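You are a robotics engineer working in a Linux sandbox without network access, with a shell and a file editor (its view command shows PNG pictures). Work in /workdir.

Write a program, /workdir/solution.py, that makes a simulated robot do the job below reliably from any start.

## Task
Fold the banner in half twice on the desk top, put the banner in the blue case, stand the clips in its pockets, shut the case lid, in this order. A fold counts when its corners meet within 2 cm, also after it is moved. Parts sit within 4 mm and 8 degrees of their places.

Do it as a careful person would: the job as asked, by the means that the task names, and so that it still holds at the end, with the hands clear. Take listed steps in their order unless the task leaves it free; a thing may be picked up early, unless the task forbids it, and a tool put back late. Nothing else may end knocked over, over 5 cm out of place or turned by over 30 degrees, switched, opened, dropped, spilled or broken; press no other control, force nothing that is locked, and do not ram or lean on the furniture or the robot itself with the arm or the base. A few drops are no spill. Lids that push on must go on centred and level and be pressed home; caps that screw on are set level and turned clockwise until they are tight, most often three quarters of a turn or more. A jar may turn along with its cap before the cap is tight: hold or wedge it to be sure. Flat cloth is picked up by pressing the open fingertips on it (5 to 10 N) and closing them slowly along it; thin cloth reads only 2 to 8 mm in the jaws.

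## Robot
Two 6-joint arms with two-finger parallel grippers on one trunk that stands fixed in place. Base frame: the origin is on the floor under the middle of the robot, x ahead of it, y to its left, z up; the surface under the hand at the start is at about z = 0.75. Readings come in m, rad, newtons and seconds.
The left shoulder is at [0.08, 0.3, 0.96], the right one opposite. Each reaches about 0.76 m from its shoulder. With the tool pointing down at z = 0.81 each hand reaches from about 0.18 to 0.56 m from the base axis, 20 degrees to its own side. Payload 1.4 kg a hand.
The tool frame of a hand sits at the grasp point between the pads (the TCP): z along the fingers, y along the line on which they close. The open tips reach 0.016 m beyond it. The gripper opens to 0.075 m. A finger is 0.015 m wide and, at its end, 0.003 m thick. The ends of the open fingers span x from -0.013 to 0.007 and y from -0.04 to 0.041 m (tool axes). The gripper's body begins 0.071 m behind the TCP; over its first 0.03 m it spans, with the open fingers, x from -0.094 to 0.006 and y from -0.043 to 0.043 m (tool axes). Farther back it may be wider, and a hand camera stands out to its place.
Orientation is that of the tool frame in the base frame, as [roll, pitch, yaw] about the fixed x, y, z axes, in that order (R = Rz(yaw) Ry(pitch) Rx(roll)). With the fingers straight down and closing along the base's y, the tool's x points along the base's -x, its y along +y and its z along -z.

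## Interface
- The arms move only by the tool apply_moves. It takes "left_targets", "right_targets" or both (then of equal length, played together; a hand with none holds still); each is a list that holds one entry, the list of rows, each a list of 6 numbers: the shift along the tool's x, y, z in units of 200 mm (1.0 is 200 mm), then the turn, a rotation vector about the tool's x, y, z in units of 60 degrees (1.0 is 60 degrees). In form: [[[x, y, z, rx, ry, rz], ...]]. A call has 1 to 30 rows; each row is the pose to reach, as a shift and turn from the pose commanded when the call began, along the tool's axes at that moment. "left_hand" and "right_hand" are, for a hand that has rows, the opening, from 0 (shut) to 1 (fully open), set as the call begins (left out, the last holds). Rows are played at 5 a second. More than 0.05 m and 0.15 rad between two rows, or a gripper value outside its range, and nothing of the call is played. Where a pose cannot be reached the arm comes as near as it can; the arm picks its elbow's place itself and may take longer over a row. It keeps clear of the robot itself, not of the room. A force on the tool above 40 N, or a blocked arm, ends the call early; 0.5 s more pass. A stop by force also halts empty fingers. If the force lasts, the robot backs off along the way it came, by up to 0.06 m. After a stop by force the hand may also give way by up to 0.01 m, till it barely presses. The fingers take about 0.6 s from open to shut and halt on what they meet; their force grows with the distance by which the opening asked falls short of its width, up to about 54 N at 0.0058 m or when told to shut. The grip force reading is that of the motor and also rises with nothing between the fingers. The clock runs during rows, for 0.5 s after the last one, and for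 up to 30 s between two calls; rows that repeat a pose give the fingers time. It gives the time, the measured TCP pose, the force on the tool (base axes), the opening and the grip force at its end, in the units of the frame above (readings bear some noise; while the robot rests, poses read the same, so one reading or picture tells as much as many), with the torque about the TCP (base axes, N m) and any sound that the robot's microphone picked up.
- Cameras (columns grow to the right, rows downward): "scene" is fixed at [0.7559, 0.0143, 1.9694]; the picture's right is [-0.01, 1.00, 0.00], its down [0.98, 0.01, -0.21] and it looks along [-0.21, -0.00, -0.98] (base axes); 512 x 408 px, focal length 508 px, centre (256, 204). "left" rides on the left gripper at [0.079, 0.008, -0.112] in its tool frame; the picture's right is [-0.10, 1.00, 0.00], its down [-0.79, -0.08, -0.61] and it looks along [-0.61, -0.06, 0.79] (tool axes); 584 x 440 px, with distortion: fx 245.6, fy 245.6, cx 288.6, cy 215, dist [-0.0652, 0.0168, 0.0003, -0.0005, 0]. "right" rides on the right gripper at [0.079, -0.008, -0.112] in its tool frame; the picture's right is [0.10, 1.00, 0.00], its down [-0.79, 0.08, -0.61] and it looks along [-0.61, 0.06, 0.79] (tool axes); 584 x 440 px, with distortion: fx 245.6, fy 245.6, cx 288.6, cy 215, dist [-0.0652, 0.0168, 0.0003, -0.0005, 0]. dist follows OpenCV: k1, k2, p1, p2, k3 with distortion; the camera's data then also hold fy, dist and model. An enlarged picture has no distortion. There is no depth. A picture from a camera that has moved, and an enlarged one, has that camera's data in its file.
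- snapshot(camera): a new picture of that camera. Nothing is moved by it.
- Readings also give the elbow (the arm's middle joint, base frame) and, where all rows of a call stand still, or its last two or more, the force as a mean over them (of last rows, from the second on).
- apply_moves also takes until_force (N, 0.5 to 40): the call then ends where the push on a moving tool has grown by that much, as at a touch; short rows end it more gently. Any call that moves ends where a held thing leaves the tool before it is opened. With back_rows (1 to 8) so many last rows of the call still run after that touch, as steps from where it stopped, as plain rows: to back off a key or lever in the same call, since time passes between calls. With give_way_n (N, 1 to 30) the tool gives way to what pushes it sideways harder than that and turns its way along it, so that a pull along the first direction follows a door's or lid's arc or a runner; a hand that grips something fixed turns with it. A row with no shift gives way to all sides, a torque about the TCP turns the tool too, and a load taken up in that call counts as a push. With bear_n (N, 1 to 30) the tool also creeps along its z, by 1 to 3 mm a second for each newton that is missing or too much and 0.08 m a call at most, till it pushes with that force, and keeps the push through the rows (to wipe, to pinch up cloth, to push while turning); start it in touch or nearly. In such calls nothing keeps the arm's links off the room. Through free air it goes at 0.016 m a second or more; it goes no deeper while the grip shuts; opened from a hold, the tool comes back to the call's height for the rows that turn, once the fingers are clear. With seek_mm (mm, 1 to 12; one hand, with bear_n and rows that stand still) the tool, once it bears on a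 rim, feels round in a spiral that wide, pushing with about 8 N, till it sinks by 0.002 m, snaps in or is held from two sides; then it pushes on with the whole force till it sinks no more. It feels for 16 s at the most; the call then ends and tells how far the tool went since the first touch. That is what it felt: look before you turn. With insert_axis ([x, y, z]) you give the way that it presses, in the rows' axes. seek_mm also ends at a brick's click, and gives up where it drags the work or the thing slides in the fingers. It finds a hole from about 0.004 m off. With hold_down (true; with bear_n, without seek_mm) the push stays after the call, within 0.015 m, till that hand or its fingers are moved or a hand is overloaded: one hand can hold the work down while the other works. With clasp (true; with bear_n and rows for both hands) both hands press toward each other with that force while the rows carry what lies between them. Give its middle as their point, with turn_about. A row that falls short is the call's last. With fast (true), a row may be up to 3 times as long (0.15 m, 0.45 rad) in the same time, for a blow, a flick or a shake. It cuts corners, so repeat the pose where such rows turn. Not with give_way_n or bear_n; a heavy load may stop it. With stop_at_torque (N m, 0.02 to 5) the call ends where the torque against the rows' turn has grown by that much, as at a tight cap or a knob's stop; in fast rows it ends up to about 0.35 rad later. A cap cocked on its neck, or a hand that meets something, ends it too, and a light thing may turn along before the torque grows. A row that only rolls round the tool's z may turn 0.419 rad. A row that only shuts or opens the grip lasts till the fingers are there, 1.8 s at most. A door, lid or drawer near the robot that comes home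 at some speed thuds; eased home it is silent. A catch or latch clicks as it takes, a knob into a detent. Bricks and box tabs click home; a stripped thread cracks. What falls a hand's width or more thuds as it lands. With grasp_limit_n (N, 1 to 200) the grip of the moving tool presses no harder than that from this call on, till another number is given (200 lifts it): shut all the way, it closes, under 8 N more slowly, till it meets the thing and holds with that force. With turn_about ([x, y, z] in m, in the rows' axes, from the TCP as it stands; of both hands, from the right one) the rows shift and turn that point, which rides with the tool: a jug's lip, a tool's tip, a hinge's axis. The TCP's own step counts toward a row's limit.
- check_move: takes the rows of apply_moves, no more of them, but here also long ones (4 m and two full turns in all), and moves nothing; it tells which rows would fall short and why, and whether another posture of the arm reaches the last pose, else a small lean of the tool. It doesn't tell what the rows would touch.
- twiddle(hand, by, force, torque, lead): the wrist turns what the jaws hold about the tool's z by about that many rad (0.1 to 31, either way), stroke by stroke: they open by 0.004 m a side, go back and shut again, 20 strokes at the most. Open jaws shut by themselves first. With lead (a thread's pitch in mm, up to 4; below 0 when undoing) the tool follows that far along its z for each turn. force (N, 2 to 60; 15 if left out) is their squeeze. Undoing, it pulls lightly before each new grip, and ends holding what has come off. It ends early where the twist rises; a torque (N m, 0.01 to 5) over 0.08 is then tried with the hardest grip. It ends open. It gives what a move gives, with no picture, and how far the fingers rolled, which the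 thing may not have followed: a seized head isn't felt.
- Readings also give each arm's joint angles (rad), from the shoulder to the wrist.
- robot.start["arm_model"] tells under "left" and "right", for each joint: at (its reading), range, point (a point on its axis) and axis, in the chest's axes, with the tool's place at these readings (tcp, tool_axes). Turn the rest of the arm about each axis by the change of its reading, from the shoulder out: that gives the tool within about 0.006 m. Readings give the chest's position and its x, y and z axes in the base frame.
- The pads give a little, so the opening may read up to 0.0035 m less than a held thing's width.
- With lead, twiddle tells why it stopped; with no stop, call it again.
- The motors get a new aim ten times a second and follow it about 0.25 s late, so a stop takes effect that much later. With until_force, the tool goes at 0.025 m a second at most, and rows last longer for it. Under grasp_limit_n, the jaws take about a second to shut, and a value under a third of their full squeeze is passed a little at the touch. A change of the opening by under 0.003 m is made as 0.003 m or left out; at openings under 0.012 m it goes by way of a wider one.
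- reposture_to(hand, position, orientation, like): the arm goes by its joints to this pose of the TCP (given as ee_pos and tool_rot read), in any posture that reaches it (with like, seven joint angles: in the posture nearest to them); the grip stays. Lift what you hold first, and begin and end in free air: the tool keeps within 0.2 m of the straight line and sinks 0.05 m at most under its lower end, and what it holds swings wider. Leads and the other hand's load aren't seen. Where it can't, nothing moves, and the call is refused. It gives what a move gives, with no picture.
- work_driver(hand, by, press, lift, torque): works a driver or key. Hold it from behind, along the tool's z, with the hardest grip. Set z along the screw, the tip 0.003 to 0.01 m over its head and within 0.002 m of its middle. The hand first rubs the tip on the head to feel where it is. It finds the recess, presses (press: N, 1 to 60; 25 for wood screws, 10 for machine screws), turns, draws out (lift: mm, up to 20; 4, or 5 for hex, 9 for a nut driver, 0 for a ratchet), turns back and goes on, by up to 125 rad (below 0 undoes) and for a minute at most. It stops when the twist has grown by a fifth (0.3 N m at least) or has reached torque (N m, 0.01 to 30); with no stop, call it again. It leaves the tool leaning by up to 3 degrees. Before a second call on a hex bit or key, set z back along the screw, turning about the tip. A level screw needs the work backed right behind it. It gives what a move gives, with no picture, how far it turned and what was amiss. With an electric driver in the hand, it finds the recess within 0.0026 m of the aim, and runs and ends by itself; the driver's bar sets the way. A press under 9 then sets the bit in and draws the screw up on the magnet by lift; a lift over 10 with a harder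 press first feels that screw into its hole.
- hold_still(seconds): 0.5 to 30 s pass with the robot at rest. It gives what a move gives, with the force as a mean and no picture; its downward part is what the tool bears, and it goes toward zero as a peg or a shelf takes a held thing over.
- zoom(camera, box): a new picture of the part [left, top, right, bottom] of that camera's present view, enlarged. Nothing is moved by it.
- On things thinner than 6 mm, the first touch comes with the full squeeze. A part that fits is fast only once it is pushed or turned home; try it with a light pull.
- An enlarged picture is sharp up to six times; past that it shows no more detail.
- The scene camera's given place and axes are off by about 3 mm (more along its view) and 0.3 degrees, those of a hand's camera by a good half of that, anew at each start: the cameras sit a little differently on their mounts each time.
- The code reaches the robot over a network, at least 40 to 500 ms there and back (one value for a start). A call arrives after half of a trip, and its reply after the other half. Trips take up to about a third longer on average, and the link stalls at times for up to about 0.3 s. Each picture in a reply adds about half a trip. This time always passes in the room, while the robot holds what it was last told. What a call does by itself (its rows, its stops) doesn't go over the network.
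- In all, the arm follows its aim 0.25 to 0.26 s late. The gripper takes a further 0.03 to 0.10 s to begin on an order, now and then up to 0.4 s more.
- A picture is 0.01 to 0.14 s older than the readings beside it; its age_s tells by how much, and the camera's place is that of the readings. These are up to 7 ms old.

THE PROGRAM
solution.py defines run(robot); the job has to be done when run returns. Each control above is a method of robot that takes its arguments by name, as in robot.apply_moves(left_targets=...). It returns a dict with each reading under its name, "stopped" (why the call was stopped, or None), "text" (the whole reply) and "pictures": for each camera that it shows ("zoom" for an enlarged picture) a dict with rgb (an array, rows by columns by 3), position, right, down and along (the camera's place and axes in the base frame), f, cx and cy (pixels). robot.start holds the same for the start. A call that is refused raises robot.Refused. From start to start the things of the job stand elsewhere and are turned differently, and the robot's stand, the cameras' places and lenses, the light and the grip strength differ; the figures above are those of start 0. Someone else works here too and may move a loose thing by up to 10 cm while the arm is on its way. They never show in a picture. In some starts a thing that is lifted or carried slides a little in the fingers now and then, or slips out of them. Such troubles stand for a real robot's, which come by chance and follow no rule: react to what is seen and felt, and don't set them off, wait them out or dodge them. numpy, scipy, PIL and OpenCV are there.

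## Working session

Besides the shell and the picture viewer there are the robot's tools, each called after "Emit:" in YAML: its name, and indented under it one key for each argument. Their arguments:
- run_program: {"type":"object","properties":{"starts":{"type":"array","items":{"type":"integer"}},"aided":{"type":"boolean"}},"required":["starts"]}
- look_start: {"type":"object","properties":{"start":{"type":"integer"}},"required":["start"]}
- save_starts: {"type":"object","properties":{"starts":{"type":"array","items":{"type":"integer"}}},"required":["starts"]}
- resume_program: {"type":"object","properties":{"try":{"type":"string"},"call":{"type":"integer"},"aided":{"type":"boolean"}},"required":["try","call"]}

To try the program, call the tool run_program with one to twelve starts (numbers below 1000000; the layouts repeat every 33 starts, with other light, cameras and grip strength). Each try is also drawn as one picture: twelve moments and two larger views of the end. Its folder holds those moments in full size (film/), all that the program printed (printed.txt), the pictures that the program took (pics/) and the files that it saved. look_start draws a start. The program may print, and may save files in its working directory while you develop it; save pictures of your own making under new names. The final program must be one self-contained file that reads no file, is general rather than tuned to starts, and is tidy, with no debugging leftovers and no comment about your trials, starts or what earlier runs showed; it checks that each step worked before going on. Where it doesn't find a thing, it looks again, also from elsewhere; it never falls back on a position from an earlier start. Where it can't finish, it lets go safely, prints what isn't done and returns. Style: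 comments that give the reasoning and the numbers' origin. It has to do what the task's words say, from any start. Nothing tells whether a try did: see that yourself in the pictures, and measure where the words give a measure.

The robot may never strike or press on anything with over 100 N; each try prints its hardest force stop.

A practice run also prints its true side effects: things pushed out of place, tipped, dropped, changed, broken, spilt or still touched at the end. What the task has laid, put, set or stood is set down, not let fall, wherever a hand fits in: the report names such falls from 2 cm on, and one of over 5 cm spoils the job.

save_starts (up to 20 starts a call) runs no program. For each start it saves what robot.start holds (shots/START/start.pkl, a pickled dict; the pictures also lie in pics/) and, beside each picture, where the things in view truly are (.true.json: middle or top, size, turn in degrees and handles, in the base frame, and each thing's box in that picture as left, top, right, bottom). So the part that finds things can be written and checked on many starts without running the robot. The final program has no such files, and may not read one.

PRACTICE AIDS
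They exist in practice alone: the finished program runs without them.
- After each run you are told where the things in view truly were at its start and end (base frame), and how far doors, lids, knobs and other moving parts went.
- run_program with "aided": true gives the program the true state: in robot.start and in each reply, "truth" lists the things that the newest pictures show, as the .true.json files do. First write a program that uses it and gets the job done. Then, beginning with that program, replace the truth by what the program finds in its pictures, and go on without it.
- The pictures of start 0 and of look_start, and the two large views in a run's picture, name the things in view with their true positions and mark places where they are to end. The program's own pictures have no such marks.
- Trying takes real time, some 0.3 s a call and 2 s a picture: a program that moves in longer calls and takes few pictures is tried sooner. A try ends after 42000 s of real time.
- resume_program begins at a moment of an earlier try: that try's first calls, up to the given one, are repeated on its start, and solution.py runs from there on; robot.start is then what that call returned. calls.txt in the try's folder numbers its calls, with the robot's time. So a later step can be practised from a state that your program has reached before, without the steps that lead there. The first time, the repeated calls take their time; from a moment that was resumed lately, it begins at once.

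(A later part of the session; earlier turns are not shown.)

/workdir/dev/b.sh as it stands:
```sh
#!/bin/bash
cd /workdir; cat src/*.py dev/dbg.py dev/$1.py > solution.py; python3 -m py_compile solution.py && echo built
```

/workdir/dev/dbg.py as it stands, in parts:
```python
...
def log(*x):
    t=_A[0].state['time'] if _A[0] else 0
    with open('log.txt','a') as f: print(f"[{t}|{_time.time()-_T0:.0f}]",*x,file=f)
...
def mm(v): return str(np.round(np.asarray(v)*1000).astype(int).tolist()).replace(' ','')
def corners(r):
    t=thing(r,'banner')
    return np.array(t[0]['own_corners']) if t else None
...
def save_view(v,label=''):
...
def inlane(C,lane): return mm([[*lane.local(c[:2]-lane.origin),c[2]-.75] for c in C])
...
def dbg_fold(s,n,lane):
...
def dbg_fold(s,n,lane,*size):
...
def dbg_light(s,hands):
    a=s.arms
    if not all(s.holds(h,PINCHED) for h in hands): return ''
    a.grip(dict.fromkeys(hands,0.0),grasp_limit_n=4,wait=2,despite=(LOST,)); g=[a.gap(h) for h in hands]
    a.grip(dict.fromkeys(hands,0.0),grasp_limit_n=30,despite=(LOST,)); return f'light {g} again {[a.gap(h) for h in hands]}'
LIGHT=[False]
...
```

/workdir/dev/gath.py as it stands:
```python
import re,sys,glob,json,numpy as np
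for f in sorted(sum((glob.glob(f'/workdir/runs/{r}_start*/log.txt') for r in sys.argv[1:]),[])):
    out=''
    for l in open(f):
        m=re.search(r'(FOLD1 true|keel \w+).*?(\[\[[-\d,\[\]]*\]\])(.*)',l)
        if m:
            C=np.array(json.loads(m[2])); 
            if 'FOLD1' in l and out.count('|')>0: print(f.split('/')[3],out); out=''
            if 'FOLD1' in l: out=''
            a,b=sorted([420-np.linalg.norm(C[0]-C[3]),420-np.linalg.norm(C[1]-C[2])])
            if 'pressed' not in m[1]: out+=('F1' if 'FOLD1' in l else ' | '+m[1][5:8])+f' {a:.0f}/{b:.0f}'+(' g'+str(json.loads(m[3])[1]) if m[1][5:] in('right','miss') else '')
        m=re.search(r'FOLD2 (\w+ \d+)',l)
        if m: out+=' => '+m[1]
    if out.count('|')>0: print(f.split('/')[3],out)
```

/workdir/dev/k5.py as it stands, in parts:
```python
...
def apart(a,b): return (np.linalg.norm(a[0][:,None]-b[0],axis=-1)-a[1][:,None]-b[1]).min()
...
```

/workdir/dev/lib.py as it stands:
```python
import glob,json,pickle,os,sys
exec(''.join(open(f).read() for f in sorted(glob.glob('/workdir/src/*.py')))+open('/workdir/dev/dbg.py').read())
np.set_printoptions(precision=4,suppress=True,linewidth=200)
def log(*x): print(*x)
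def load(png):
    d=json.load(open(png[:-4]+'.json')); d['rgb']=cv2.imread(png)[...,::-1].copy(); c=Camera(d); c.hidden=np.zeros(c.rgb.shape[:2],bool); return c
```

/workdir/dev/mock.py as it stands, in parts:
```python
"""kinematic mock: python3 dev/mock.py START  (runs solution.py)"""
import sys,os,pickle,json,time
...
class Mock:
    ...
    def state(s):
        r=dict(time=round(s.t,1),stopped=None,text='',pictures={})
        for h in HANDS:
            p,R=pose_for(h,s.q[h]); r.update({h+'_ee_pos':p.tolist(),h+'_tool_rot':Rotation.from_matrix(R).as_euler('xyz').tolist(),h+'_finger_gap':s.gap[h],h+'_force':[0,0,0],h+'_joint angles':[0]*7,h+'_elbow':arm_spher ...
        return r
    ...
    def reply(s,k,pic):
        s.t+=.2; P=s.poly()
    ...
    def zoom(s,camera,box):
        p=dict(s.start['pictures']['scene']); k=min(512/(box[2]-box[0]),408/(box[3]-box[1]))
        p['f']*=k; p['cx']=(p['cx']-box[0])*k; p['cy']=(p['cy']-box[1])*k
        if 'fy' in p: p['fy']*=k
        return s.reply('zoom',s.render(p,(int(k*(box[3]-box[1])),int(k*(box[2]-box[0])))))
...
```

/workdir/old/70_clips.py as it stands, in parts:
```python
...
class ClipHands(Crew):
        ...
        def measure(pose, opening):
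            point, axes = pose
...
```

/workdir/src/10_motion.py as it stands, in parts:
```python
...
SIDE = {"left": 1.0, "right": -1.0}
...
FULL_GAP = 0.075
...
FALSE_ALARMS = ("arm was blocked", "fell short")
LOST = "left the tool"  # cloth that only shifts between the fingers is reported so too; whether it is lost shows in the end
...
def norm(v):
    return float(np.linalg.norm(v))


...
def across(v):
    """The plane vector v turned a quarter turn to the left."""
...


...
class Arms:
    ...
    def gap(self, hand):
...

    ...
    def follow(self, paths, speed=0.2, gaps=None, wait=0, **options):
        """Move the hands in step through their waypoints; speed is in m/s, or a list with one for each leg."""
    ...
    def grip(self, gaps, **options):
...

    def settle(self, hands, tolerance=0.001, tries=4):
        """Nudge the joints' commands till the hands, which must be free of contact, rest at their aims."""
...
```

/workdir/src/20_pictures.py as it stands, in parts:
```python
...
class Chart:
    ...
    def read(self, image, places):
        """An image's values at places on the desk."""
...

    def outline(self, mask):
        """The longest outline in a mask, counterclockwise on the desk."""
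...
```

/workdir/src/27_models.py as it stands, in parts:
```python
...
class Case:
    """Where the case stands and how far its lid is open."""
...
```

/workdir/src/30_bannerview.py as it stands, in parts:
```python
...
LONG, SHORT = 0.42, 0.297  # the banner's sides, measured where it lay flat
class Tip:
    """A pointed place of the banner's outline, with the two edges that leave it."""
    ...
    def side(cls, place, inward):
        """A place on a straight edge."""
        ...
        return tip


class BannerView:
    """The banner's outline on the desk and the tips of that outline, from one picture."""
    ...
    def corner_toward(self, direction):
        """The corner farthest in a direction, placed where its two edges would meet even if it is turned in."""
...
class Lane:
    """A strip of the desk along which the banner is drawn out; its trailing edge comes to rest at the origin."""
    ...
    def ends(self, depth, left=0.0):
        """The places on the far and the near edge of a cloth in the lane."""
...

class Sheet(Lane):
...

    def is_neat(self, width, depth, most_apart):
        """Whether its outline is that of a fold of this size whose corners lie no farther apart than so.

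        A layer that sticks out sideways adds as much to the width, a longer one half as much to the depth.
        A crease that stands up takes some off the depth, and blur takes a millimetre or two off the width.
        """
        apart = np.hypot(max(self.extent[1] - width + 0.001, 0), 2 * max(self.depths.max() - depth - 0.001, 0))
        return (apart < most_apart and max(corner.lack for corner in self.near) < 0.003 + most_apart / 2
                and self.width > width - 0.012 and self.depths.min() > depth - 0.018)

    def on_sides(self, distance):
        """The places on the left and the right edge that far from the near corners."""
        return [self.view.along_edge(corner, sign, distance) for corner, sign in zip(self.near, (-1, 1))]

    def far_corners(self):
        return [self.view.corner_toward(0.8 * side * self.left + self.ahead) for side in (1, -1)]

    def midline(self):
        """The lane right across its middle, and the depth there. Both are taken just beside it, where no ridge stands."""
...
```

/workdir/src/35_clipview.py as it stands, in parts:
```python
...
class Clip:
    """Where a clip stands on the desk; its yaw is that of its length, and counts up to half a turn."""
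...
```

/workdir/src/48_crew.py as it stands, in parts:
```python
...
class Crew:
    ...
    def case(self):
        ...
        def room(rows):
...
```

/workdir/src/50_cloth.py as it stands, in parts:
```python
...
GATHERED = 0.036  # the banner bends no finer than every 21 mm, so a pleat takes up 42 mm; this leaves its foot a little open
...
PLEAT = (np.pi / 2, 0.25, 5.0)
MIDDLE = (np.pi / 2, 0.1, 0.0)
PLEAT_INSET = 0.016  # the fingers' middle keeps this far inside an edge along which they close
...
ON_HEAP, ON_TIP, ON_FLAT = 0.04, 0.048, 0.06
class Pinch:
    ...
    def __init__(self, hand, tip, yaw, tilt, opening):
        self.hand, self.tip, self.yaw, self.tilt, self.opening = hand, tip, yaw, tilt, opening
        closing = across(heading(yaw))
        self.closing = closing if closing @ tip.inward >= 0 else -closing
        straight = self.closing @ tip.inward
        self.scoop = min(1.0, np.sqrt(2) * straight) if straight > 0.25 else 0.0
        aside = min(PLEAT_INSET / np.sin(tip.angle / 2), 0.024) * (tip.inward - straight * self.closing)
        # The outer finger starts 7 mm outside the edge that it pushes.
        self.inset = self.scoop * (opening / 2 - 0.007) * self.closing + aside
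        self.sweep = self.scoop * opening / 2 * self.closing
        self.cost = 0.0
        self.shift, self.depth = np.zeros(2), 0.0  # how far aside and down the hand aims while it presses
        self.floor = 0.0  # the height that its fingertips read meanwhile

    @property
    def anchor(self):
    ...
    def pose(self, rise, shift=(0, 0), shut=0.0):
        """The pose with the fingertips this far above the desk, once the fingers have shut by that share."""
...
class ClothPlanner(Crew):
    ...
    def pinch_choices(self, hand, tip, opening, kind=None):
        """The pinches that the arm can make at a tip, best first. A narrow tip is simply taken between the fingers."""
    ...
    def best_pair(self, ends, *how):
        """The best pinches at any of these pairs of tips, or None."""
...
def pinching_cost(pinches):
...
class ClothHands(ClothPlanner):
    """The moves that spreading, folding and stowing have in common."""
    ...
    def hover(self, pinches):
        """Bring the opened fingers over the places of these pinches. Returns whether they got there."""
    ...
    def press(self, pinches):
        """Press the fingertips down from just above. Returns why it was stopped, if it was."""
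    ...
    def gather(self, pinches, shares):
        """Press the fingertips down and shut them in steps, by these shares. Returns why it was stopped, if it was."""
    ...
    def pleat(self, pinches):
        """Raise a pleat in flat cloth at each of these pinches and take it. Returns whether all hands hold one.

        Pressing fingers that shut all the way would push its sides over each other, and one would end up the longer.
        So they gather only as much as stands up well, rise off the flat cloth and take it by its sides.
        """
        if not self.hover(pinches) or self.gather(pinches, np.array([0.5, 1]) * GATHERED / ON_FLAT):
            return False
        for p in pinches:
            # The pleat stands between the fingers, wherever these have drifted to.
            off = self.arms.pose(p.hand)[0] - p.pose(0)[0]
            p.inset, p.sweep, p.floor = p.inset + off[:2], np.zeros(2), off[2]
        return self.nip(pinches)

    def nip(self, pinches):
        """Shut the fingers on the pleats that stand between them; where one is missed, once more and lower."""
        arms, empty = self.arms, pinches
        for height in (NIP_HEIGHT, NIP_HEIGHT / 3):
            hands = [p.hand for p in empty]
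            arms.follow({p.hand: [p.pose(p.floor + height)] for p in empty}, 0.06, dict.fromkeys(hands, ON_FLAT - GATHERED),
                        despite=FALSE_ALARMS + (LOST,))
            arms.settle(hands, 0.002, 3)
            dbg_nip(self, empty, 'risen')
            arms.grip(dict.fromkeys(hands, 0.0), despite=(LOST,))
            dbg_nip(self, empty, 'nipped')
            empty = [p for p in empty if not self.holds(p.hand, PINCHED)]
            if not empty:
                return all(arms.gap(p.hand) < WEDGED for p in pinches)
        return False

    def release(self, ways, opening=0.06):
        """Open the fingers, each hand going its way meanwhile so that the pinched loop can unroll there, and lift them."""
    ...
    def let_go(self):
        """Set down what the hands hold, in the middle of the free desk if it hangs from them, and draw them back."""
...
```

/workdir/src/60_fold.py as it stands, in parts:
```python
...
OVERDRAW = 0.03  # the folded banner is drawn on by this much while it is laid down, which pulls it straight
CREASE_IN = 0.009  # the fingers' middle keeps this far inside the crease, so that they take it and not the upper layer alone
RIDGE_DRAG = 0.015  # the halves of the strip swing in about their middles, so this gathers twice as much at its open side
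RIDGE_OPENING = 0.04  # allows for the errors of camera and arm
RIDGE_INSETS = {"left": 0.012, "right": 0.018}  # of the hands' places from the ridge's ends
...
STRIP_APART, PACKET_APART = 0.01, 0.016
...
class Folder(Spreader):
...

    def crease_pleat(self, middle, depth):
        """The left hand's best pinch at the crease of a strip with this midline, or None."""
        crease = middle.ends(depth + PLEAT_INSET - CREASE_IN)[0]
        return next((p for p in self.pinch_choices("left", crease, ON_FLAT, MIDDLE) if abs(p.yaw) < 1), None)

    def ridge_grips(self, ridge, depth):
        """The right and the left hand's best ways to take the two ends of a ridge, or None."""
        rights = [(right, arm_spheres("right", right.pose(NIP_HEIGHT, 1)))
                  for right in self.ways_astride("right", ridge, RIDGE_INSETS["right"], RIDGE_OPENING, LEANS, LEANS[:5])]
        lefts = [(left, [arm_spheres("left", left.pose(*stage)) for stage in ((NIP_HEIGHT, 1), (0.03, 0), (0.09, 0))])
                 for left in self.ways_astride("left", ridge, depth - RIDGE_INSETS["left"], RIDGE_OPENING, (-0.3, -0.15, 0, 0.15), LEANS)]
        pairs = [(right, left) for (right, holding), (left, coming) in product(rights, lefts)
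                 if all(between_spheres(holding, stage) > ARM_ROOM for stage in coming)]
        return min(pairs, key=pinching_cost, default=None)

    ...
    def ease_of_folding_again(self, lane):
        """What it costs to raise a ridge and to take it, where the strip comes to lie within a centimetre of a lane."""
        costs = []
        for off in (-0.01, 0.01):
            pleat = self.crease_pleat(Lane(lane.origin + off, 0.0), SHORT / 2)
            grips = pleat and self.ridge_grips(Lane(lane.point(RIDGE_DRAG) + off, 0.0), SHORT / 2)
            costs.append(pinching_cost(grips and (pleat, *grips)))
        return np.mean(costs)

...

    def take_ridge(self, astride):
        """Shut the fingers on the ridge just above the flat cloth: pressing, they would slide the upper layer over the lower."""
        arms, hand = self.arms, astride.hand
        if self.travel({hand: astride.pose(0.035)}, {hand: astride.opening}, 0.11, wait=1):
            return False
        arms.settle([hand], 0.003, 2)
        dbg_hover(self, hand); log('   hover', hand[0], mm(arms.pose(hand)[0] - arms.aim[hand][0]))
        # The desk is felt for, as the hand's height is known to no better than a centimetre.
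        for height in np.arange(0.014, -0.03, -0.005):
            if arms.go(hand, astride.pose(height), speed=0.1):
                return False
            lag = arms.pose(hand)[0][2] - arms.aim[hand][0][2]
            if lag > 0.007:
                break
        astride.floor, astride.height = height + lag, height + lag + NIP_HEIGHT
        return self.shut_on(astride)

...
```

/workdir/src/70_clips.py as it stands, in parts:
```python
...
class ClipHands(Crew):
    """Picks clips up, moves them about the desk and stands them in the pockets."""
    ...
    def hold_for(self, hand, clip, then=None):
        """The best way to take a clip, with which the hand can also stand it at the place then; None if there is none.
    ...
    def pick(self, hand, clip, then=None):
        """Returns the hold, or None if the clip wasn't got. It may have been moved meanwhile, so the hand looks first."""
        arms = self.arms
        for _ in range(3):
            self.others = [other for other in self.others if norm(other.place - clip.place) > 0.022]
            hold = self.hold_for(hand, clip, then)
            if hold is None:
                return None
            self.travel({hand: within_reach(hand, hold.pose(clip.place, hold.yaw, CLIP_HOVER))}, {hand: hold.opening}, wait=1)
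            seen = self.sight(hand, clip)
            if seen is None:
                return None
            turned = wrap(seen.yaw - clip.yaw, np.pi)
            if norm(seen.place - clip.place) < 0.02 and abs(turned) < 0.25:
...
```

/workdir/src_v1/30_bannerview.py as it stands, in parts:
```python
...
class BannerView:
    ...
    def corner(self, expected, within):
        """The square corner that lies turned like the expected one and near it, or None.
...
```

```bash
cd /workdir
python3 - <<'EOF'
import re
def sub(f,a,b):
    s=open(f).read(); assert s.count(a)==1,(f,a,s.count(a)); open(f,'w').write(s.replace(a,b))
f='src/50_cloth.py'
sub(f,'''        self.floor = 0.0  # the height that its fingertips read meanwhile
''','''        self.floor = 0.0  # the height that its fingertips read meanwhile
        self.stroke = GATHERED  # by how much the pressing fingers shut to raise a pleat
''')
sub(f,'''self.gather(pinches, np.array([0.5, 1]) * GATHERED / ON_FLAT):''','''self.gather(pinches, np.array([0.5, 1]) * pinches[0].stroke / pinches[0].opening):''')
sub(f,'''            hands = [p.hand for p in empty]
            arms.follow({p.hand: [p.pose(p.floor + height)] for p in empty}, 0.06, dict.fromkeys(hands, ON_FLAT - GATHERED),
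                        despite=FALSE_ALARMS + (LOST,))
            arms.settle(hands, 0.002, 3)
            dbg_nip(self, empty, 'risen')
            arms.grip(dict.fromkeys(hands, 0.0), despite=(LOST,))
''','''            gaps = {p.hand: p.opening - p.stroke for p in empty}
            arms.follow({p.hand: [p.pose(p.floor + height)] for p in empty}, 0.06, gaps, despite=FALSE_ALARMS + (LOST,))
            arms.settle(gaps, 0.002, 3)
            dbg_nip(self, empty, 'risen')
            arms.grip(dict.fromkeys(gaps, 0.0), despite=(LOST,))
''')
f='src/30_bannerview.py'
s=open(f).read(); a=s.index("    def is_neat"); b=s.index("    def on_sides")
s=s[:a]+'''    def apart(self, width, depth):
        """How far apart the corners of a fold of this size lie, by its outline.

        A layer that sticks out sideways adds as much to the width, a longer one half as much to the depth.
        Blur takes a millimetre or two off the width.
        """
        return np.hypot(max(self.extent[1] - width + 0.001, 0), 2 * max(self.depths.max() - depth - 0.001, 0))

    def is_neat(self, width, depth, most_apart):
        """Whether it is such a fold, with whole corners that meet. A crease that stands up takes some off the depth."""
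        return (self.apart(width, depth) < most_apart and max(corner.lack for corner in self.near) < 0.003 + most_apart / 2
                and self.width > width - 0.012 and self.depths.min() > depth - 0.018)

'''+s[b:]
open(f,'w').write(s)
sub(f,'''    def far_corners(self):
        return [self.view.corner_toward(0.8 * side * self.left + self.ahead) for side in (1, -1)]
''','''    def widths(self):
        """Those of its far and its near edge."""
        far = [self.view.corner_toward(0.8 * side * self.left + self.ahead).place for side in (1, -1)]
        return np.array([norm(far[0] - far[1]), self.width])
''')
f='src/60_fold.py'
sub(f,'''CREASE_IN = 0.009  # the fingers' middle keeps this far inside the crease, so that they take it and not the upper layer alone
RIDGE_DRAG = 0.015  # the halves of the strip swing in about their middles, so this gathers twice as much at its open side
''','''CREASE, OPEN_SIDE = 0, 1  # the strip's far and near edge
# For the pleats there: how far inside the edge the fingers' middle keeps, and their opening and stroke on flat cloth.
# At the crease they have to take both layers and not the upper one alone; at the open side they stand clear of a broad hump.
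CROSS_PLEATS = {CREASE: (0.009, ON_FLAT, GATHERED), OPEN_SIDE: (0.018, 0.068, 0.034)}
''')
s=open(f).read(); a=s.index("    def crease_pleat"); b=s.index("    def ridge_grips")
s=s[:a]+'''    def cross_pleat(self, middle, depth, edge, gathered=0.0):
        """The left hand's best pinch at an edge of a strip with this midline, where so much is gathered already; or None."""
        inset, opening, stroke = CROSS_PLEATS[edge]
        gathered = np.clip(gathered, 0, stroke - 0.004)
        tip = middle.ends(depth)[edge]
        tip.place = tip.place + (inset - PLEAT_INSET) * tip.inward
        pinch = next((p for p in self.pinch_choices("left", tip, opening - gathered, MIDDLE) if abs(p.yaw) < 1), None)
        if pinch:
            pinch.stroke = stroke - gathered
        return pinch

'''+s[b:]
a=s.index("            pleat = self.crease_pleat(Lane("); b=s.index("    def take_ridge")
s=s[:a]+'''            middle = Lane(lane.origin + off, 0.0)
            pleats = [self.cross_pleat(middle, SHORT / 2, edge) for edge in CROSS_PLEATS]
            grips = all(pleats) and self.ridge_grips(middle, SHORT / 2)
            costs.append(pinching_cost(grips and (*pleats, *grips)))
        return np.mean(costs)

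    def raise_ridge(self, strip, widths):
        """Raise a ridge of both layers right across a strip that had these widths. Returns the strip as it is then, or None.

        A pleat at the crease draws the halves in, which leaves a hump of both layers at the open side, half as large.
        A second pleat there makes that steep. Pushed together without fingers beside it, it would get a flat top.
        """
        for edge in (CREASE, OPEN_SIDE):
            pleat = self.cross_pleat(*strip.midline(), edge, (widths - strip.widths())[edge])
            held = pleat and self.pleat([pleat])
            if held:
                self.release({"left": np.zeros(2)}, 0.04)
            self.let_go()
            strip = held and self.measure()
            dbg_ridge(self, edge, strip, widths)
            if not strip:
                return None
        # The outline shows whether the lower layer has come along, and whether the ridge is a double one.
        gathered = widths - strip.widths()
        return strip if gathered[OPEN_SIDE] > 0.025 and gathered.max() < 0.054 else None

    def flatten(self):
        """Draw a ridge out again by sliding the strip's ends apart. Returns the strip if its corners still meet, else None."""
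        strip = self.measure()
        tips = [Tip.side(tip.place + 0.03 * tip.inward, tip.inward) for tip in strip.on_sides(0.065)]
        presses = self.best_pair([tips], FULL_GAP, PLEAT)
        if presses and self.hover(presses) and not self.press(presses):
            # The soft arms lag by half of this while the fingers slide.
            self.arms.follow({p.hand: [p.pose(-p.depth, p.shift + 0.05 * SIDE[p.hand] * strip.left)] for p in presses}, 0.05, wait=2)
        strip = self.measure()
        dbg_fold(self, 1, strip, LONG, SHORT / 2, STRIP_APART); log('FLATTENED', mm(strip.widths()), mm(strip.apart(LONG, SHORT / 2)))
        return strip if strip.apart(LONG, SHORT / 2) < PACKET_APART and strip.widths().min() > LONG - 0.025 else None

'''+s[b:]
open(f,'w').write(s)
sub(f,'''        for _ in range(3):
            ridged = self.raise_ridge(strip)
''','''        widths = strip.widths()
        for _ in range(3):
            ridged = self.raise_ridge(strip, widths)
''')
open('dev/dbg.py','a').write('''

def dbg_close(s,hand,tag):
    im=s.eyes.robot.zoom(camera=hand,box=[199,105,379,249])['pictures']['zoom']['rgb']
    im=np.clip(im[::-1,::-1,::-1]*1.35,0,255).astype(np.uint8); cv2.imwrite(f"close_{s.arms.state['time']:06.1f}_{hand[0]}_{tag}.jpg",im)
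def dbg_ridge(s,edge,strip,widths):
    if not strip: log('RIDGE',edge,'not held'); return
    C=corners(s.eyes.robot.last); log('  keel rid'+str(edge),C is not None and inlane(C,strip),[0,0],'seen',mm(widths-strip.widths()))
    save_view(strip.view,f"{s.arms.state['time']:.0f} ridge{edge}")
def dbg_hover(s,hand): dbg_close(s,hand,'h')
CLOSE=[False]
_dp=dbg_pinch
def dbg_pinch(s,ps,tag):
    _dp(s,ps,tag)
    if CLOSE[0]: dbg_close(s,'left',tag)
def dbg_nip(s,ps,tag):
    a=s.arms
    for p in ps:
        t=a.pose(p.hand)[0]-a.aim[p.hand][0]
        p.note=getattr(p,'note','')+f" {tag} {1000*t[:2]@p.closing:.0f},{1000*t[:2]@across(p.closing):.0f},{1000*t[2]:.0f}"
        if tag!='risen':
            log('pleat',p.hand[0],mm(p.tip.place),f'yaw {np.degrees(p.yaw):.0f} tilt {p.tilt:.1f}',mm([p.opening,p.stroke]),p.note,'gap',a.gap(p.hand),dbg_light(s,[p.hand]) if CLOSE[0] else ''); p.note=''
        if LIGHT[0] and tag=='risen' or CLOSE[0]: dbg_close(s,p.hand,tag)
_pl=ClothHands.pleat
def _pl2(s,ps):
    CLOSE[0]=len(ps)==1 and ps[0].tip.inward[0]>0
    try: return _pl(s,ps)
    finally: CLOSE[0]=False
ClothHands.pleat=_pl2
_hv=ClothHands.hover
def _hv2(s,ps):
    r=_hv(s,ps)
    if CLOSE[0]: dbg_close(s,'left','hover')
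    return r
ClothHands.hover=_hv2
''')
sub('dev/mock.py',"        p=dict(s.start['pictures']['scene']); k=min(","        if camera!='scene': return s.reply('zoom',dict(rgb=np.zeros((40,50,3),np.uint8)))\n        p=dict(s.start['pictures']['scene']); k=min(")
EOF
sed -n '/def fold_again/,$p' src/60_fold.py; cat src/70_clips.py
```

```text
    def fold_again(self, strip):
        """One end of the strip onto the other. If the corners meet, returns the right hand's stance at the crease, else None.

        From above, the fingers would catch only the upper layer at the open side. So the pleat is begun at the crease,
        where the layers are one, and stands right across before the hands take it.
        """
        widths = strip.widths()
        for _ in range(3):
            ridged = self.raise_ridge(strip, widths)
            grips = ridged and self.ridge_grips(*ridged.midline())
            # The robot may reckon the left elbow nearer to the right wrist than it is, and hold it back.
            if grips and self.take_ridge(grips[0]) and any(map(self.take_ridge, (grips[1], grips[1].leaning(0.2)))):
                return self.lay_packet(*grips)
            self.let_go()
            strip = self.flatten()
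            if not strip:
                break
        return None
# ---------------------------------------------------------------------------------------------
# The clips
# ---------------------------------------------------------------------------------------------

CLIP_GRIP_HEIGHT = 0.016  # of the fingertips over the clip's foot: they stay above the pockets' frame
CLIP_HOVER = 0.045  # from here the hand camera sees all of the clip past the fingers
CLIP_PACE = 0.25  # a clip that slips out at this speed is too slow to topple
# A pocket leaves 1.2 mm a side and the arm hits a place to about 2 mm, so the clip goes in leaning, one corner first.
# Across and along the pocket: the lean, how far from the far walls the corner enters, how far past them the hand aims.
POCKET_LEAN, POCKET_ENTRY, POCKET_OVER = np.array([0.2, 0.16]), 0.005, np.array([0.007, 0.01])
POCKET_PRESS = 0.003  # the hand aims this far under what the clip rides on


class Hold:
    """A way for a hand to hold a clip: the hand's yaw and tilt, and the clip's yaw against the hand's."""

    def __init__(self, hand, yaw, tilt, twist, opening):
        self.hand, self.yaw, self.tilt, self.twist, self.opening = hand, yaw, tilt, twist, opening
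        self.high = 0.0  # how much higher than planned the fingers took it

    def pose(self, place, yaw, rise=0.0):
        """The hand's pose when the held clip stands at a place. Tilted fingers reach a little past its middle."""
        axes = tool(yaw, self.tilt)
        past, lower = (0.006 * self.tilt, 0.004) if self.tilt else (-0.003, 0.0)
        return at(place + past * heading(yaw), CLIP_GRIP_HEIGHT - lower + rise) - TIP * axes[:, 2], axes


class PocketView:
    """A pocket and the held clip as one picture shows both, so that the errors of arm and camera drop out.

    The seat is the shift of the clip's foot from the TCP and its turn, in the tool's axes.
    """

    def __init__(self, floor, axes, seat):
        self.floor, self.axes, self.seat = floor, axes, seat

    def foot(self, pose):
        """Where the clip's foot is against the pocket's floor when the hand has this pose."""
        return (pose[0] + pose[1] @ self.seat[:3] - self.floor) @ self.axes

    def pose(self, yaw, shift, height, lean=(0, 0)):
        """The hand's pose with the clip's foot this far from the pocket's floor, and its top leaning that way."""
        axes = self.axes @ turn(np.append(across(lean), 0)) @ tool(yaw) @ turn(-self.seat[3:])
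        return self.floor + self.axes @ np.append(shift, height) - axes @ self.seat[:3], axes


class ClipHands(Crew):
    """Picks clips up, moves them about the desk and stands them in the pockets."""

    def __init__(self, arms, eyes):
        super().__init__(arms, eyes)
        self.others, self.outline = [], np.zeros((0, 2))  # the clips and the banner that a hand has to keep off

    def survey(self, count):
        """The clips on the desk; if the scene camera shows fewer than so many, the hands' cameras look too."""
        self.park()
        clips = self.eyes.clips()
        for camera in self.other_views() if len(clips) < count else ():
            clips += [new for new in self.eyes.clips(camera)
                      if new.match > 0.6 and all(norm(new.place - clip.place) > 0.035 for clip in clips)]
            if len(clips) >= count:
                break
        return clips

    def room(self, hand, pose, opening):
        """How far fingers, gripper and camera stay from the case and from what lies on the desk, taken as 35 mm high."""
        fingers = [[x, side * (opening / 2 + 0.006), 0.008, 0.007] for side in (-1, 1) for x in (-0.008, 0.003)]
        spheres = np.vstack([fingers, HAND_SPHERES[[0, 1, 2, 3, 8, 9]]])
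        middles = pose[0] + spheres[:, :3] @ pose[1].T
        things = np.vstack([self.outline] + [other.solid().edges()[0][:, :2] for other in self.others])
        level = np.linalg.norm(middles[:, None, :2] - things, axis=-1).min(1, initial=1)
        gaps = np.hypot(level, np.maximum(middles[:, 2] - DESK_Z - 0.035, 0)) - spheres[:, 3]
        return min(gaps.min(), self.case.clearance(hand, pose), off_trunk(hand, pose))

    def hold_for(self, hand, clip, then=None):
        """The best way to take a clip, with which the hand can also stand it at the place then; None if there is none.

        The right hand takes it as the pockets need it: upright and across its width.
        """
        out, best, least = outward(hand, clip.place), None, np.inf
        ways = product(range(4), (0, -0.25, 0.25, -0.5, 0.5), np.arange(0, 0.91, 0.1))
        for quarter, off, tilt in ways if hand == "left" else product((0, 2), [0], [0]):
            yaw = out + wrap(clip.yaw + quarter * np.pi / 2 + off - out)
            cost = 1.2 * (quarter % 2) + 4 * abs(off) + 2 * tilt + 0.3 * abs(yaw - out)
            if cost > least or abs(yaw - out) > MOST_TWIST:
                continue
            width = 2 * (CLIP_HALF[0] * abs(np.sin(yaw - clip.yaw)) + CLIP_HALF[1] * abs(np.cos(yaw - clip.yaw)))
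            hold = Hold(hand, yaw, tilt, quarter * np.pi / 2, width + (0.01 if clip.foot > 0 else 0.018))
            poses = [hold.pose(clip.place, yaw)] + ([] if then is None else [hold.pose(then, outward(hand, then))])
            if min(joint_room(hand, *pose, elbow=0) for pose in poses) > 0.05:
                cost += 200 * max(0.0, 0.008 - self.room(hand, poses[0], hold.opening)) - 4 * min(joint_room(hand, *poses[0]) - 0.1, 0)
                if cost < least:
                    best, least = hold, cost
        return best

    def sight(self, hand, clip):
        """The clip nearest to an expected one as the hand's camera shows it, or None."""
        camera = self.eyes.from_hand(hand)
        patches = [patch for patch in orange_patches(camera) if norm(patch[0] - clip.place) < 0.15]
        if not patches:
            return None
        _, mask = min(patches, key=lambda patch: norm(patch[0] - clip.place))
        seen = min(fit_clips(camera, mask, clip.foot, 0.005), key=lambda seen: norm(seen.place - clip.place))
        log('sight', hand[0], mm(seen.place - clip.place), round(np.degrees(seen.yaw)), 'foot', mm(seen.foot), round(seen.match, 2))
        return seen if seen.match > 0.45 else None

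    def pick(self, hand, clip, then=None):
        """Returns the hold, or None if the clip wasn't got. It may have been moved meanwhile, so the hand looks first."""
        arms = self.arms
        for _ in range(3):
            self.others = [other for other in self.others if norm(other.place - clip.place) > 0.022]
            hold = self.hold_for(hand, clip, then)
            if hold is None:
                return None
            self.travel({hand: within_reach(hand, hold.pose(clip.place, hold.yaw, CLIP_HOVER))}, {hand: hold.opening}, wait=1)
            seen = self.sight(hand, clip)
            if seen is None:
                return None
            turned = wrap(seen.yaw - clip.yaw, np.pi)
            if norm(seen.place - clip.place) < 0.02 and abs(turned) < 0.25:
                break
            clip = Clip(*seen.place, seen.yaw, clip.foot)
        else:
            return None
        hold.yaw += turned
        arms.go(hand, within_reach(hand, hold.pose(seen.place, hold.yaw, seen.foot + 0.025)), speed=0.1, wait=1)
        lag = (arms.aim[hand][0] - arms.pose(hand)[0])[:2]
        arms.go(hand, hold.pose(seen.place + lag, hold.yaw, seen.foot), speed=0.06)
        log('pick', hand[0], mm(seen.place), 'yaw', round(np.degrees(hold.yaw)), 'tilt', round(hold.tilt, 1), 'twist', round(hold.twist, 1), 'off', mm(arms.pose(hand)[0] - hold.pose(seen.place, hold.yaw, seen.foot)[0]))
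        arms.grip({hand: 0.0}, grasp_limit_n=30)
        hold.high = arms.pose(hand)[0][2] - hold.pose(seen.place, hold.yaw, seen.foot)[0][2]
        log('gap', arms.gap(hand))
        if self.has_clip(hand):
            return hold
        arms.grip({hand: hold.opening})
        return None

    def has_clip(self, hand):
        return 0.019 < self.arms.gap(hand) < 0.05

    def put(self, hold, place, yaw):
        """Stand the held clip on the desk, with the hand at the given yaw. Returns whether it came along."""
        arms, hand = self.arms, hold.hand
        if self.travel({hand: within_reach(hand, hold.pose(place, yaw, 0.02))}, height=0.09, pace=CLIP_PACE):
            arms.grip({hand: 0.0})
        if not self.has_clip(hand):
            return False
        # Aiming a little into the desk, the soft arm makes sure that the clip stands before the fingers open.
        arms.go(hand, within_reach(hand, hold.pose(place, yaw, 0.012)), hold.pose(place, yaw, hold.high - 0.005), speed=[0.15, 0.05])
        log('put', hand[0], mm(place), 'off', mm(arms.pose(hand)[0] - hold.pose(place, yaw, hold.high)[0]), arms.state[hand + '_force'])
        arms.grip({hand: hold.opening})
        arms.go(hand, within_reach(hand, hold.pose(place, yaw, 0.04)), speed=0.12)
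        return True

    def clear_lane(self):
        """Move the clips that stand where the banner has to be spread into a row at the desk top's left end."""
        side, moved = self.eyes.first_case.place[1], False
        for _ in range(8):
            clips = self.survey(len(POCKET_YS))
            self.outline = self.eyes.banner().line[::5]
            inside = [clip for clip in clips if clip.place[1] < side + 0.72
                      and (clip.place[0] < self.edge + 0.4 or np.linalg.norm(self.outline - clip.place, axis=1).min(initial=1) < 0.05)]
            if not inside:
                break
            clip = max(inside, key=lambda clip: clip.place[1] - clip.place[0])
            self.others = [other for other in clips if other is not clip]
            spots = [np.array([self.edge + x, side + y]) for y in (0.785, 0.86) for x in np.arange(0.045, 0.34, 0.01)]
            spot = next(spot for spot in spots if all(norm(spot - other.place) > 0.068 for other in self.others))
            hold = self.pick("left", clip, spot)
            if hold:
                self.put(hold, spot, outward("left", spot))
            moved = True
        self.outline = self.outline[:0]
        return moved

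    def set_out(self, hold):
        """Stand the held clip where the right hand can take it upright. Returns it, or None if it was lost."""
        best, least = None, np.inf
        for x, y in product(np.arange(0.05, 0.3, 0.02), np.arange(0.21, 0.6, 0.02)):
            place = np.array([self.edge + x, self.case.place[1] + y])
            cost = max(norm(place - ARM_ROOT["right"]) - 0.42, 0) * 20 + norm(place - ARM_ROOT[hold.hand])
            if cost < least and all(norm(place - other.place) > 0.085 for other in self.others):
                # Its length is to point toward the right arm, as far as the hand's yaw allows.
                out = outward(hold.hand, place)
                yaw = out + np.clip(wrap(outward("right", place) + hold.twist - out, np.pi), hold.tilt - 1.3, 1.3 - hold.tilt)
                pose = hold.pose(place, yaw)
                if joint_room(hold.hand, *pose) > 0.1 and self.room(hold.hand, pose, hold.opening) > 0.01:
                    best, least = (place, yaw), cost
        return Clip(*best[0], best[1] - hold.twist) if self.put(hold, *best) else None

    def view_pocket(self, pocket, seat):
        """What the right hand's camera shows of a pocket and the held clip, or None."""
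        camera, (point, axes) = self.eyes.from_hand("right"), self.arms.pose("right")
        case = self.eyes.case_from("right", camera)
        if case is None:
            return None
        screen = CASE_BODY.placed(*case).as_screen()
        seat, _, match = fit_edges(lambda v: (CLIP.placed(point + axes @ v[:3], axes @ turn(v[3:]) @ POINTING_DOWN) + screen, camera),
                                   seat, [0.003, 0.002, 0.002, 0.01, 0.04, 0.01], orangeness(camera.rgb), (14, 7, 4, 3), camera.hidden)
        view = PocketView(case[0] + case[1] @ [POCKET_X, pocket, CASE_FLOOR], case[1], seat)
        log('  seat', (seat[:3] * 1000).round(1), np.degrees(seat[3:]).round(1), round(match, 2), 'off', mm(view.foot((point, axes))))
        dbg_pocket(self, pocket)
        return view if match > 0.35 else None

    def insert(self, hold, pocket, yaw):
        """Stand the clip that the right hand holds in a pocket; yaw is the hand's against the case. Returns whether it is in."""
        arms = self.arms
        seat = np.array([-0.003, 0, TIP + CLIP_GRIP_HEIGHT + hold.high, 0, 0, 0])
        above = self.case.point([POCKET_X, pocket, seat[2] + CASE_RIM + 0.012]), tool(self.case.yaw + yaw)
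        if self.travel({"right": above}, height=0.095, wait=1, pace=CLIP_PACE):
            return False
        view = self.view_pocket(pocket, seat)
        # Leaning away from the case's near wall and toward its middle keeps the fingers off the walls.
        way, half = np.array([1.0, -np.sign(pocket)]), np.array(CLIP_HALF[::-1])
        lean, entry, over = POCKET_LEAN * way, -POCKET_ENTRY * way, POCKET_OVER * way
        # The foot's heights at which the low corner is on the floor, level with the frame, and the high edges rest on the frame.
        down = half @ POCKET_LEAN
        level = down + FRAME_TOP - CASE_FLOOR
        deep, shallow = np.sort(level - (half + POCKET_HALF - POCKET_ENTRY) * POCKET_LEAN)
        # The low corner dips in; sliding on, it meets the pocket's two walls, and the high edges slip off the frame.
        steps = [(entry, shallow, lean), ([over[0], entry[1]], deep, lean), (over * [0.7, 1], deep - 0.002, lean),
                 (0.0012 * way, down, lean), (0 * way, 0, 0 * lean)]
        for attempt in range(4):
            if view is None:
                return False
            if attempt:
                arms.go("right", view.pose(yaw, [0, 0], level + 0.015), speed=0.06)
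            arms.go("right", view.pose(yaw, entry, level + 0.012, lean), view.pose(yaw, entry, level + 0.005, lean), speed=0.04, wait=1)
            view = self.view_pocket(pocket, view.seat)
            if view is None:
                return False
            lag = arms.aim["right"][0] - arms.pose("right")[0]
            for shift, height, leaning in steps:
                point, axes = view.pose(yaw, shift, height - POCKET_PRESS, leaning)
                if arms.go("right", (point + lag, axes), speed=0.025):
                    break
            log('  in', mm(view.foot(arms.pose("right"))), arms.state['right_force'])
            if self.has_clip("right") and view.foot(arms.pose("right"))[2] < 0.004:
                arms.grip({"right": 0.031})
                arms.go("right", raised(arms.aim["right"], 0.05), speed=0.08)
                dbg_seated(self, pocket)
                return True
        return False

    def stand_clips(self):
        """Each clip goes from the left hand over the desk to the right one, which alone reaches all pockets."""
        for _ in range(12):
            self.park()
            self.locate_case()
            filled, astray = self.eyes.clips_at_case()
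            # The hand faces the way that its wrist turns most easily, and has the filled pockets behind it.
            side = 1 if outward("right", self.case.point([POCKET_X, 0, 0])) > self.case.yaw else -1
            empty = [pocket for pocket in POCKET_YS[::side] if pocket not in filled]
            if not empty:
                return
            self.others = astray or self.survey(len(empty))
            if not self.others:
                raise Trouble("a clip is not to be seen")
            clip = min(self.others, key=lambda clip: norm(clip.place - ARM_ROOT["right"]))
            if not astray and norm(clip.place - ARM_ROOT["right"]) > 0.46:
                hold = self.pick("left", min(self.others, key=lambda clip: norm(clip.place - ARM_ROOT["left"])))
                clip = hold and self.set_out(hold)
                self.park()
            hold = clip and self.pick("right", clip)
            if hold and not self.insert(hold, empty[0], side * np.pi / 2) and self.has_clip("right"):
                self.set_out(hold)
        raise Trouble("not all clips would go into the pockets")
```

```bash
cd /workdir && head -32 runs/048_start43/log.txt | cut -c1-170; cat > dev/touch.py <<'EOF'
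exec(open('/workdir/dev/lib.py').read())
def log(*x): pass
class E: pass
for n in range(33):
    T=json.load(open(f'/workdir/shots/{n}/pics/000_scene.true.json'))['things']
    l=[x for x in T if x['name']=='case lid'][0]; e=E(); e.case=e.first_case=Case(l['pivot'][0]-.131,l['pivot'][1],0)
    cam=load(f'/workdir/shots/{n}/pics/000_scene.png'); v=BannerView(cam,np.array([.15,-.35]),np.array([.85,.85]))
    clips=[Clip(*x['centre'][:2],np.radians(x['yaw']),0.0) for x in T if 'clip' in x['name']]
    c=ClipHands(None,e); c.outline=v.line[::5]; out=[]
    for k in clips:
        d=np.linalg.norm(v.line-k.place,axis=1).min()
        if d<.05:
            c.others=[o for o in clips if o is not k]; h=c.hold_for('left',k)
            out.append((mm(k.place-e.case.place+[.175,0]),mm(d),h and mm(c.room('left',h.pose(k.place,h.yaw),h.opening))))
    if out: print(n,len(clips),out)
EOF
python3 dev/touch.py
```

```text
[1.8|10] case [482,-255] [-1.000e-01  1.051e+02] 0.88
[1.8|12] cal scene [-6.7 18.4 -1.6] [-0.76 -0.34  0.09] 0.91
[5.5|20] cal right [ 0.5 -1.2  2.5] [-0.79  3.13  0.25] 0.94
[8.2|30] cal right [2.  0.2 0.6] [ 0.28 -0.29  0.41] 0.75
[11.9|42] cal right [ 5.2 -1.4  1.7] [ 0.09  0.39 -0.17] 0.94
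[17.6|57] cal left [13.9  8.6 -4.6] [ 3.47  0.68 -4.09] 0.81
[19.8|65] cal left [-1.5 -0.  -0.4] [-0.27 -0.53  0.4 ] 0.79
[23.3|75] clips [('[546,290]', 90, np.float64(0.76)), ('[432,423]', 60, np.float64(0.99)), ('[535,390]', 101, np.float64(0.99)), ('[565,466]', 47, np.float64(0.95))]
[25.9|83] cal clips 4 [ 0.8  3.6 -0.3] [-1.54 -0.02 -0.1 ] 0.78
[28.2|90] clips [('[546,291]', 90, np.float64(0.81)), ('[431,423]', 60, np.float64(0.99)), ('[535,390]', 101, np.float64(0.97)), ('[565,467]', 48, np.float64(1.0))]
[31.3|100] cal clips 4 [4.  7.  3.5] [-0.68  0.44 -0.76] 0.97
[34.1|108] clips [('[545,290]', 89, np.float64(0.8)), ('[430,423]', 60, np.float64(0.99)), ('[534,390]', 100, np.float64(0.97)), ('[564,466]', 47, np.float64(0.92))]
[37.1|120] sight l [-1,1] 60 foot 1 0.98
[39.9|127] pick l [430,424] yaw 60 tilt 0.0 twist 0.0 off [0,-1,1]
[41.8|133] gap 0.0244
[45.4|147] put l [352,530] off [-4,0,1] [-0.6, 1.0, 6.3]
[49.5|162] clips [('[545,290]', 90, np.float64(0.81)), ('[534,389]', 100, np.float64(0.99)), ('[349,530]', 38, np.float64(0.99)), ('[564,466]', 48, np.float64(0.95))]
[52.8|174] sight l [39,-45] 103 foot -1 0.97
[55.2|182] sight l [1,0] 103 foot 2 0.96
[57.9|189] pick l [574,345] yaw 103 tilt 0.0 twist 0.0 off [-1,4,2]
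[59.6|194] gap 0.0242
[64.4|213] put l [422,530] off [-3,1,2] [0.8, -0.6, 5.7]
[68.7|227] clips [('[545,290]', 89, np.float64(0.8)), ('[348,530]', 38, np.float64(1.0)), ('[564,466]', 47, np.float64(0.96)), ('[417,527]', 32, np.float64(1.0))]
[72.3|237] sight l [2,1] 94 foot 2 0.9
[75.2|250] pick l [546,291] yaw 4 tilt 0.1 twist 4.7 off [1,0,3]
[77.5|269] gap 0.0396
[81.5|305] put l [492,530] off [-4,5,2] [0.5, 2.0, 6.2]
[86.0|325] clips [('[348,530]', 38, np.float64(1.0)), ('[418,526]', 219, np.float64(0.38)), ('[485,536]', 112, np.float64(0.65))]
[92.4|340] clips [('[346,530]', 36, np.float64(0.97)), ('[480,537]', 101, np.float64(0.76))]
[97.8|352] clips [('[349,532]', 38, np.float64(0.99))]
[102.6|364] clips []
[107.6|379] clips []
4 4 [('[228,569]', '35', '7')]
6 4 [('[321,534]', '28', '21')]
8 4 [('[57,499]', '39', '23')]
10 4 [('[236,556]', '3', '24')]
11 4 [('[272,554]', '43', '8')]
22 4 [('[238,583]', '39', '9')]
25 4 [('[162,544]', '17', '10'), ('[292,592]', '50', '16')]
27 4 [('[233,600]', '10', '10')]
32 4 [('[147,512]', '36', '3')]
```

```bash
cd /workdir; ls; wc -l src/*.py dev/dbg.py dev/e26.py; cat dev/e26.py; cat dev/b.sh
```

```text
__pycache__
dev
old
pics
rig
runs
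shots
solution.py
src
src_v1
src_v10
src_v11
src_v12
src_v13
src_v14
src_v2
src_v3
src_v4
src_v5
src_v6
src_v7
src_v8
src_v9
start0
v
   412 src/10_motion.py
   109 src/20_pictures.py
   132 src/25_fitting.py
    72 src/27_models.py
   186 src/30_bannerview.py
    89 src/35_clipview.py
   170 src/40_eyes.py
   122 src/45_calibration.py
    98 src/48_crew.py
   333 src/50_cloth.py
   305 src/55_spread.py
   285 src/60_fold.py
    96 src/65_stow.py
   267 src/70_clips.py
   106 src/80_lid.py
    31 src/90_run.py
   320 dev/dbg.py
     3 dev/e26.py
  3136 total
def main(robot):
    CAP[0]=1100
    _job(robot)
#!/bin/bash
cd /workdir; cat src/*.py dev/dbg.py dev/$1.py > solution.py; python3 -m py_compile solution.py && echo built
```

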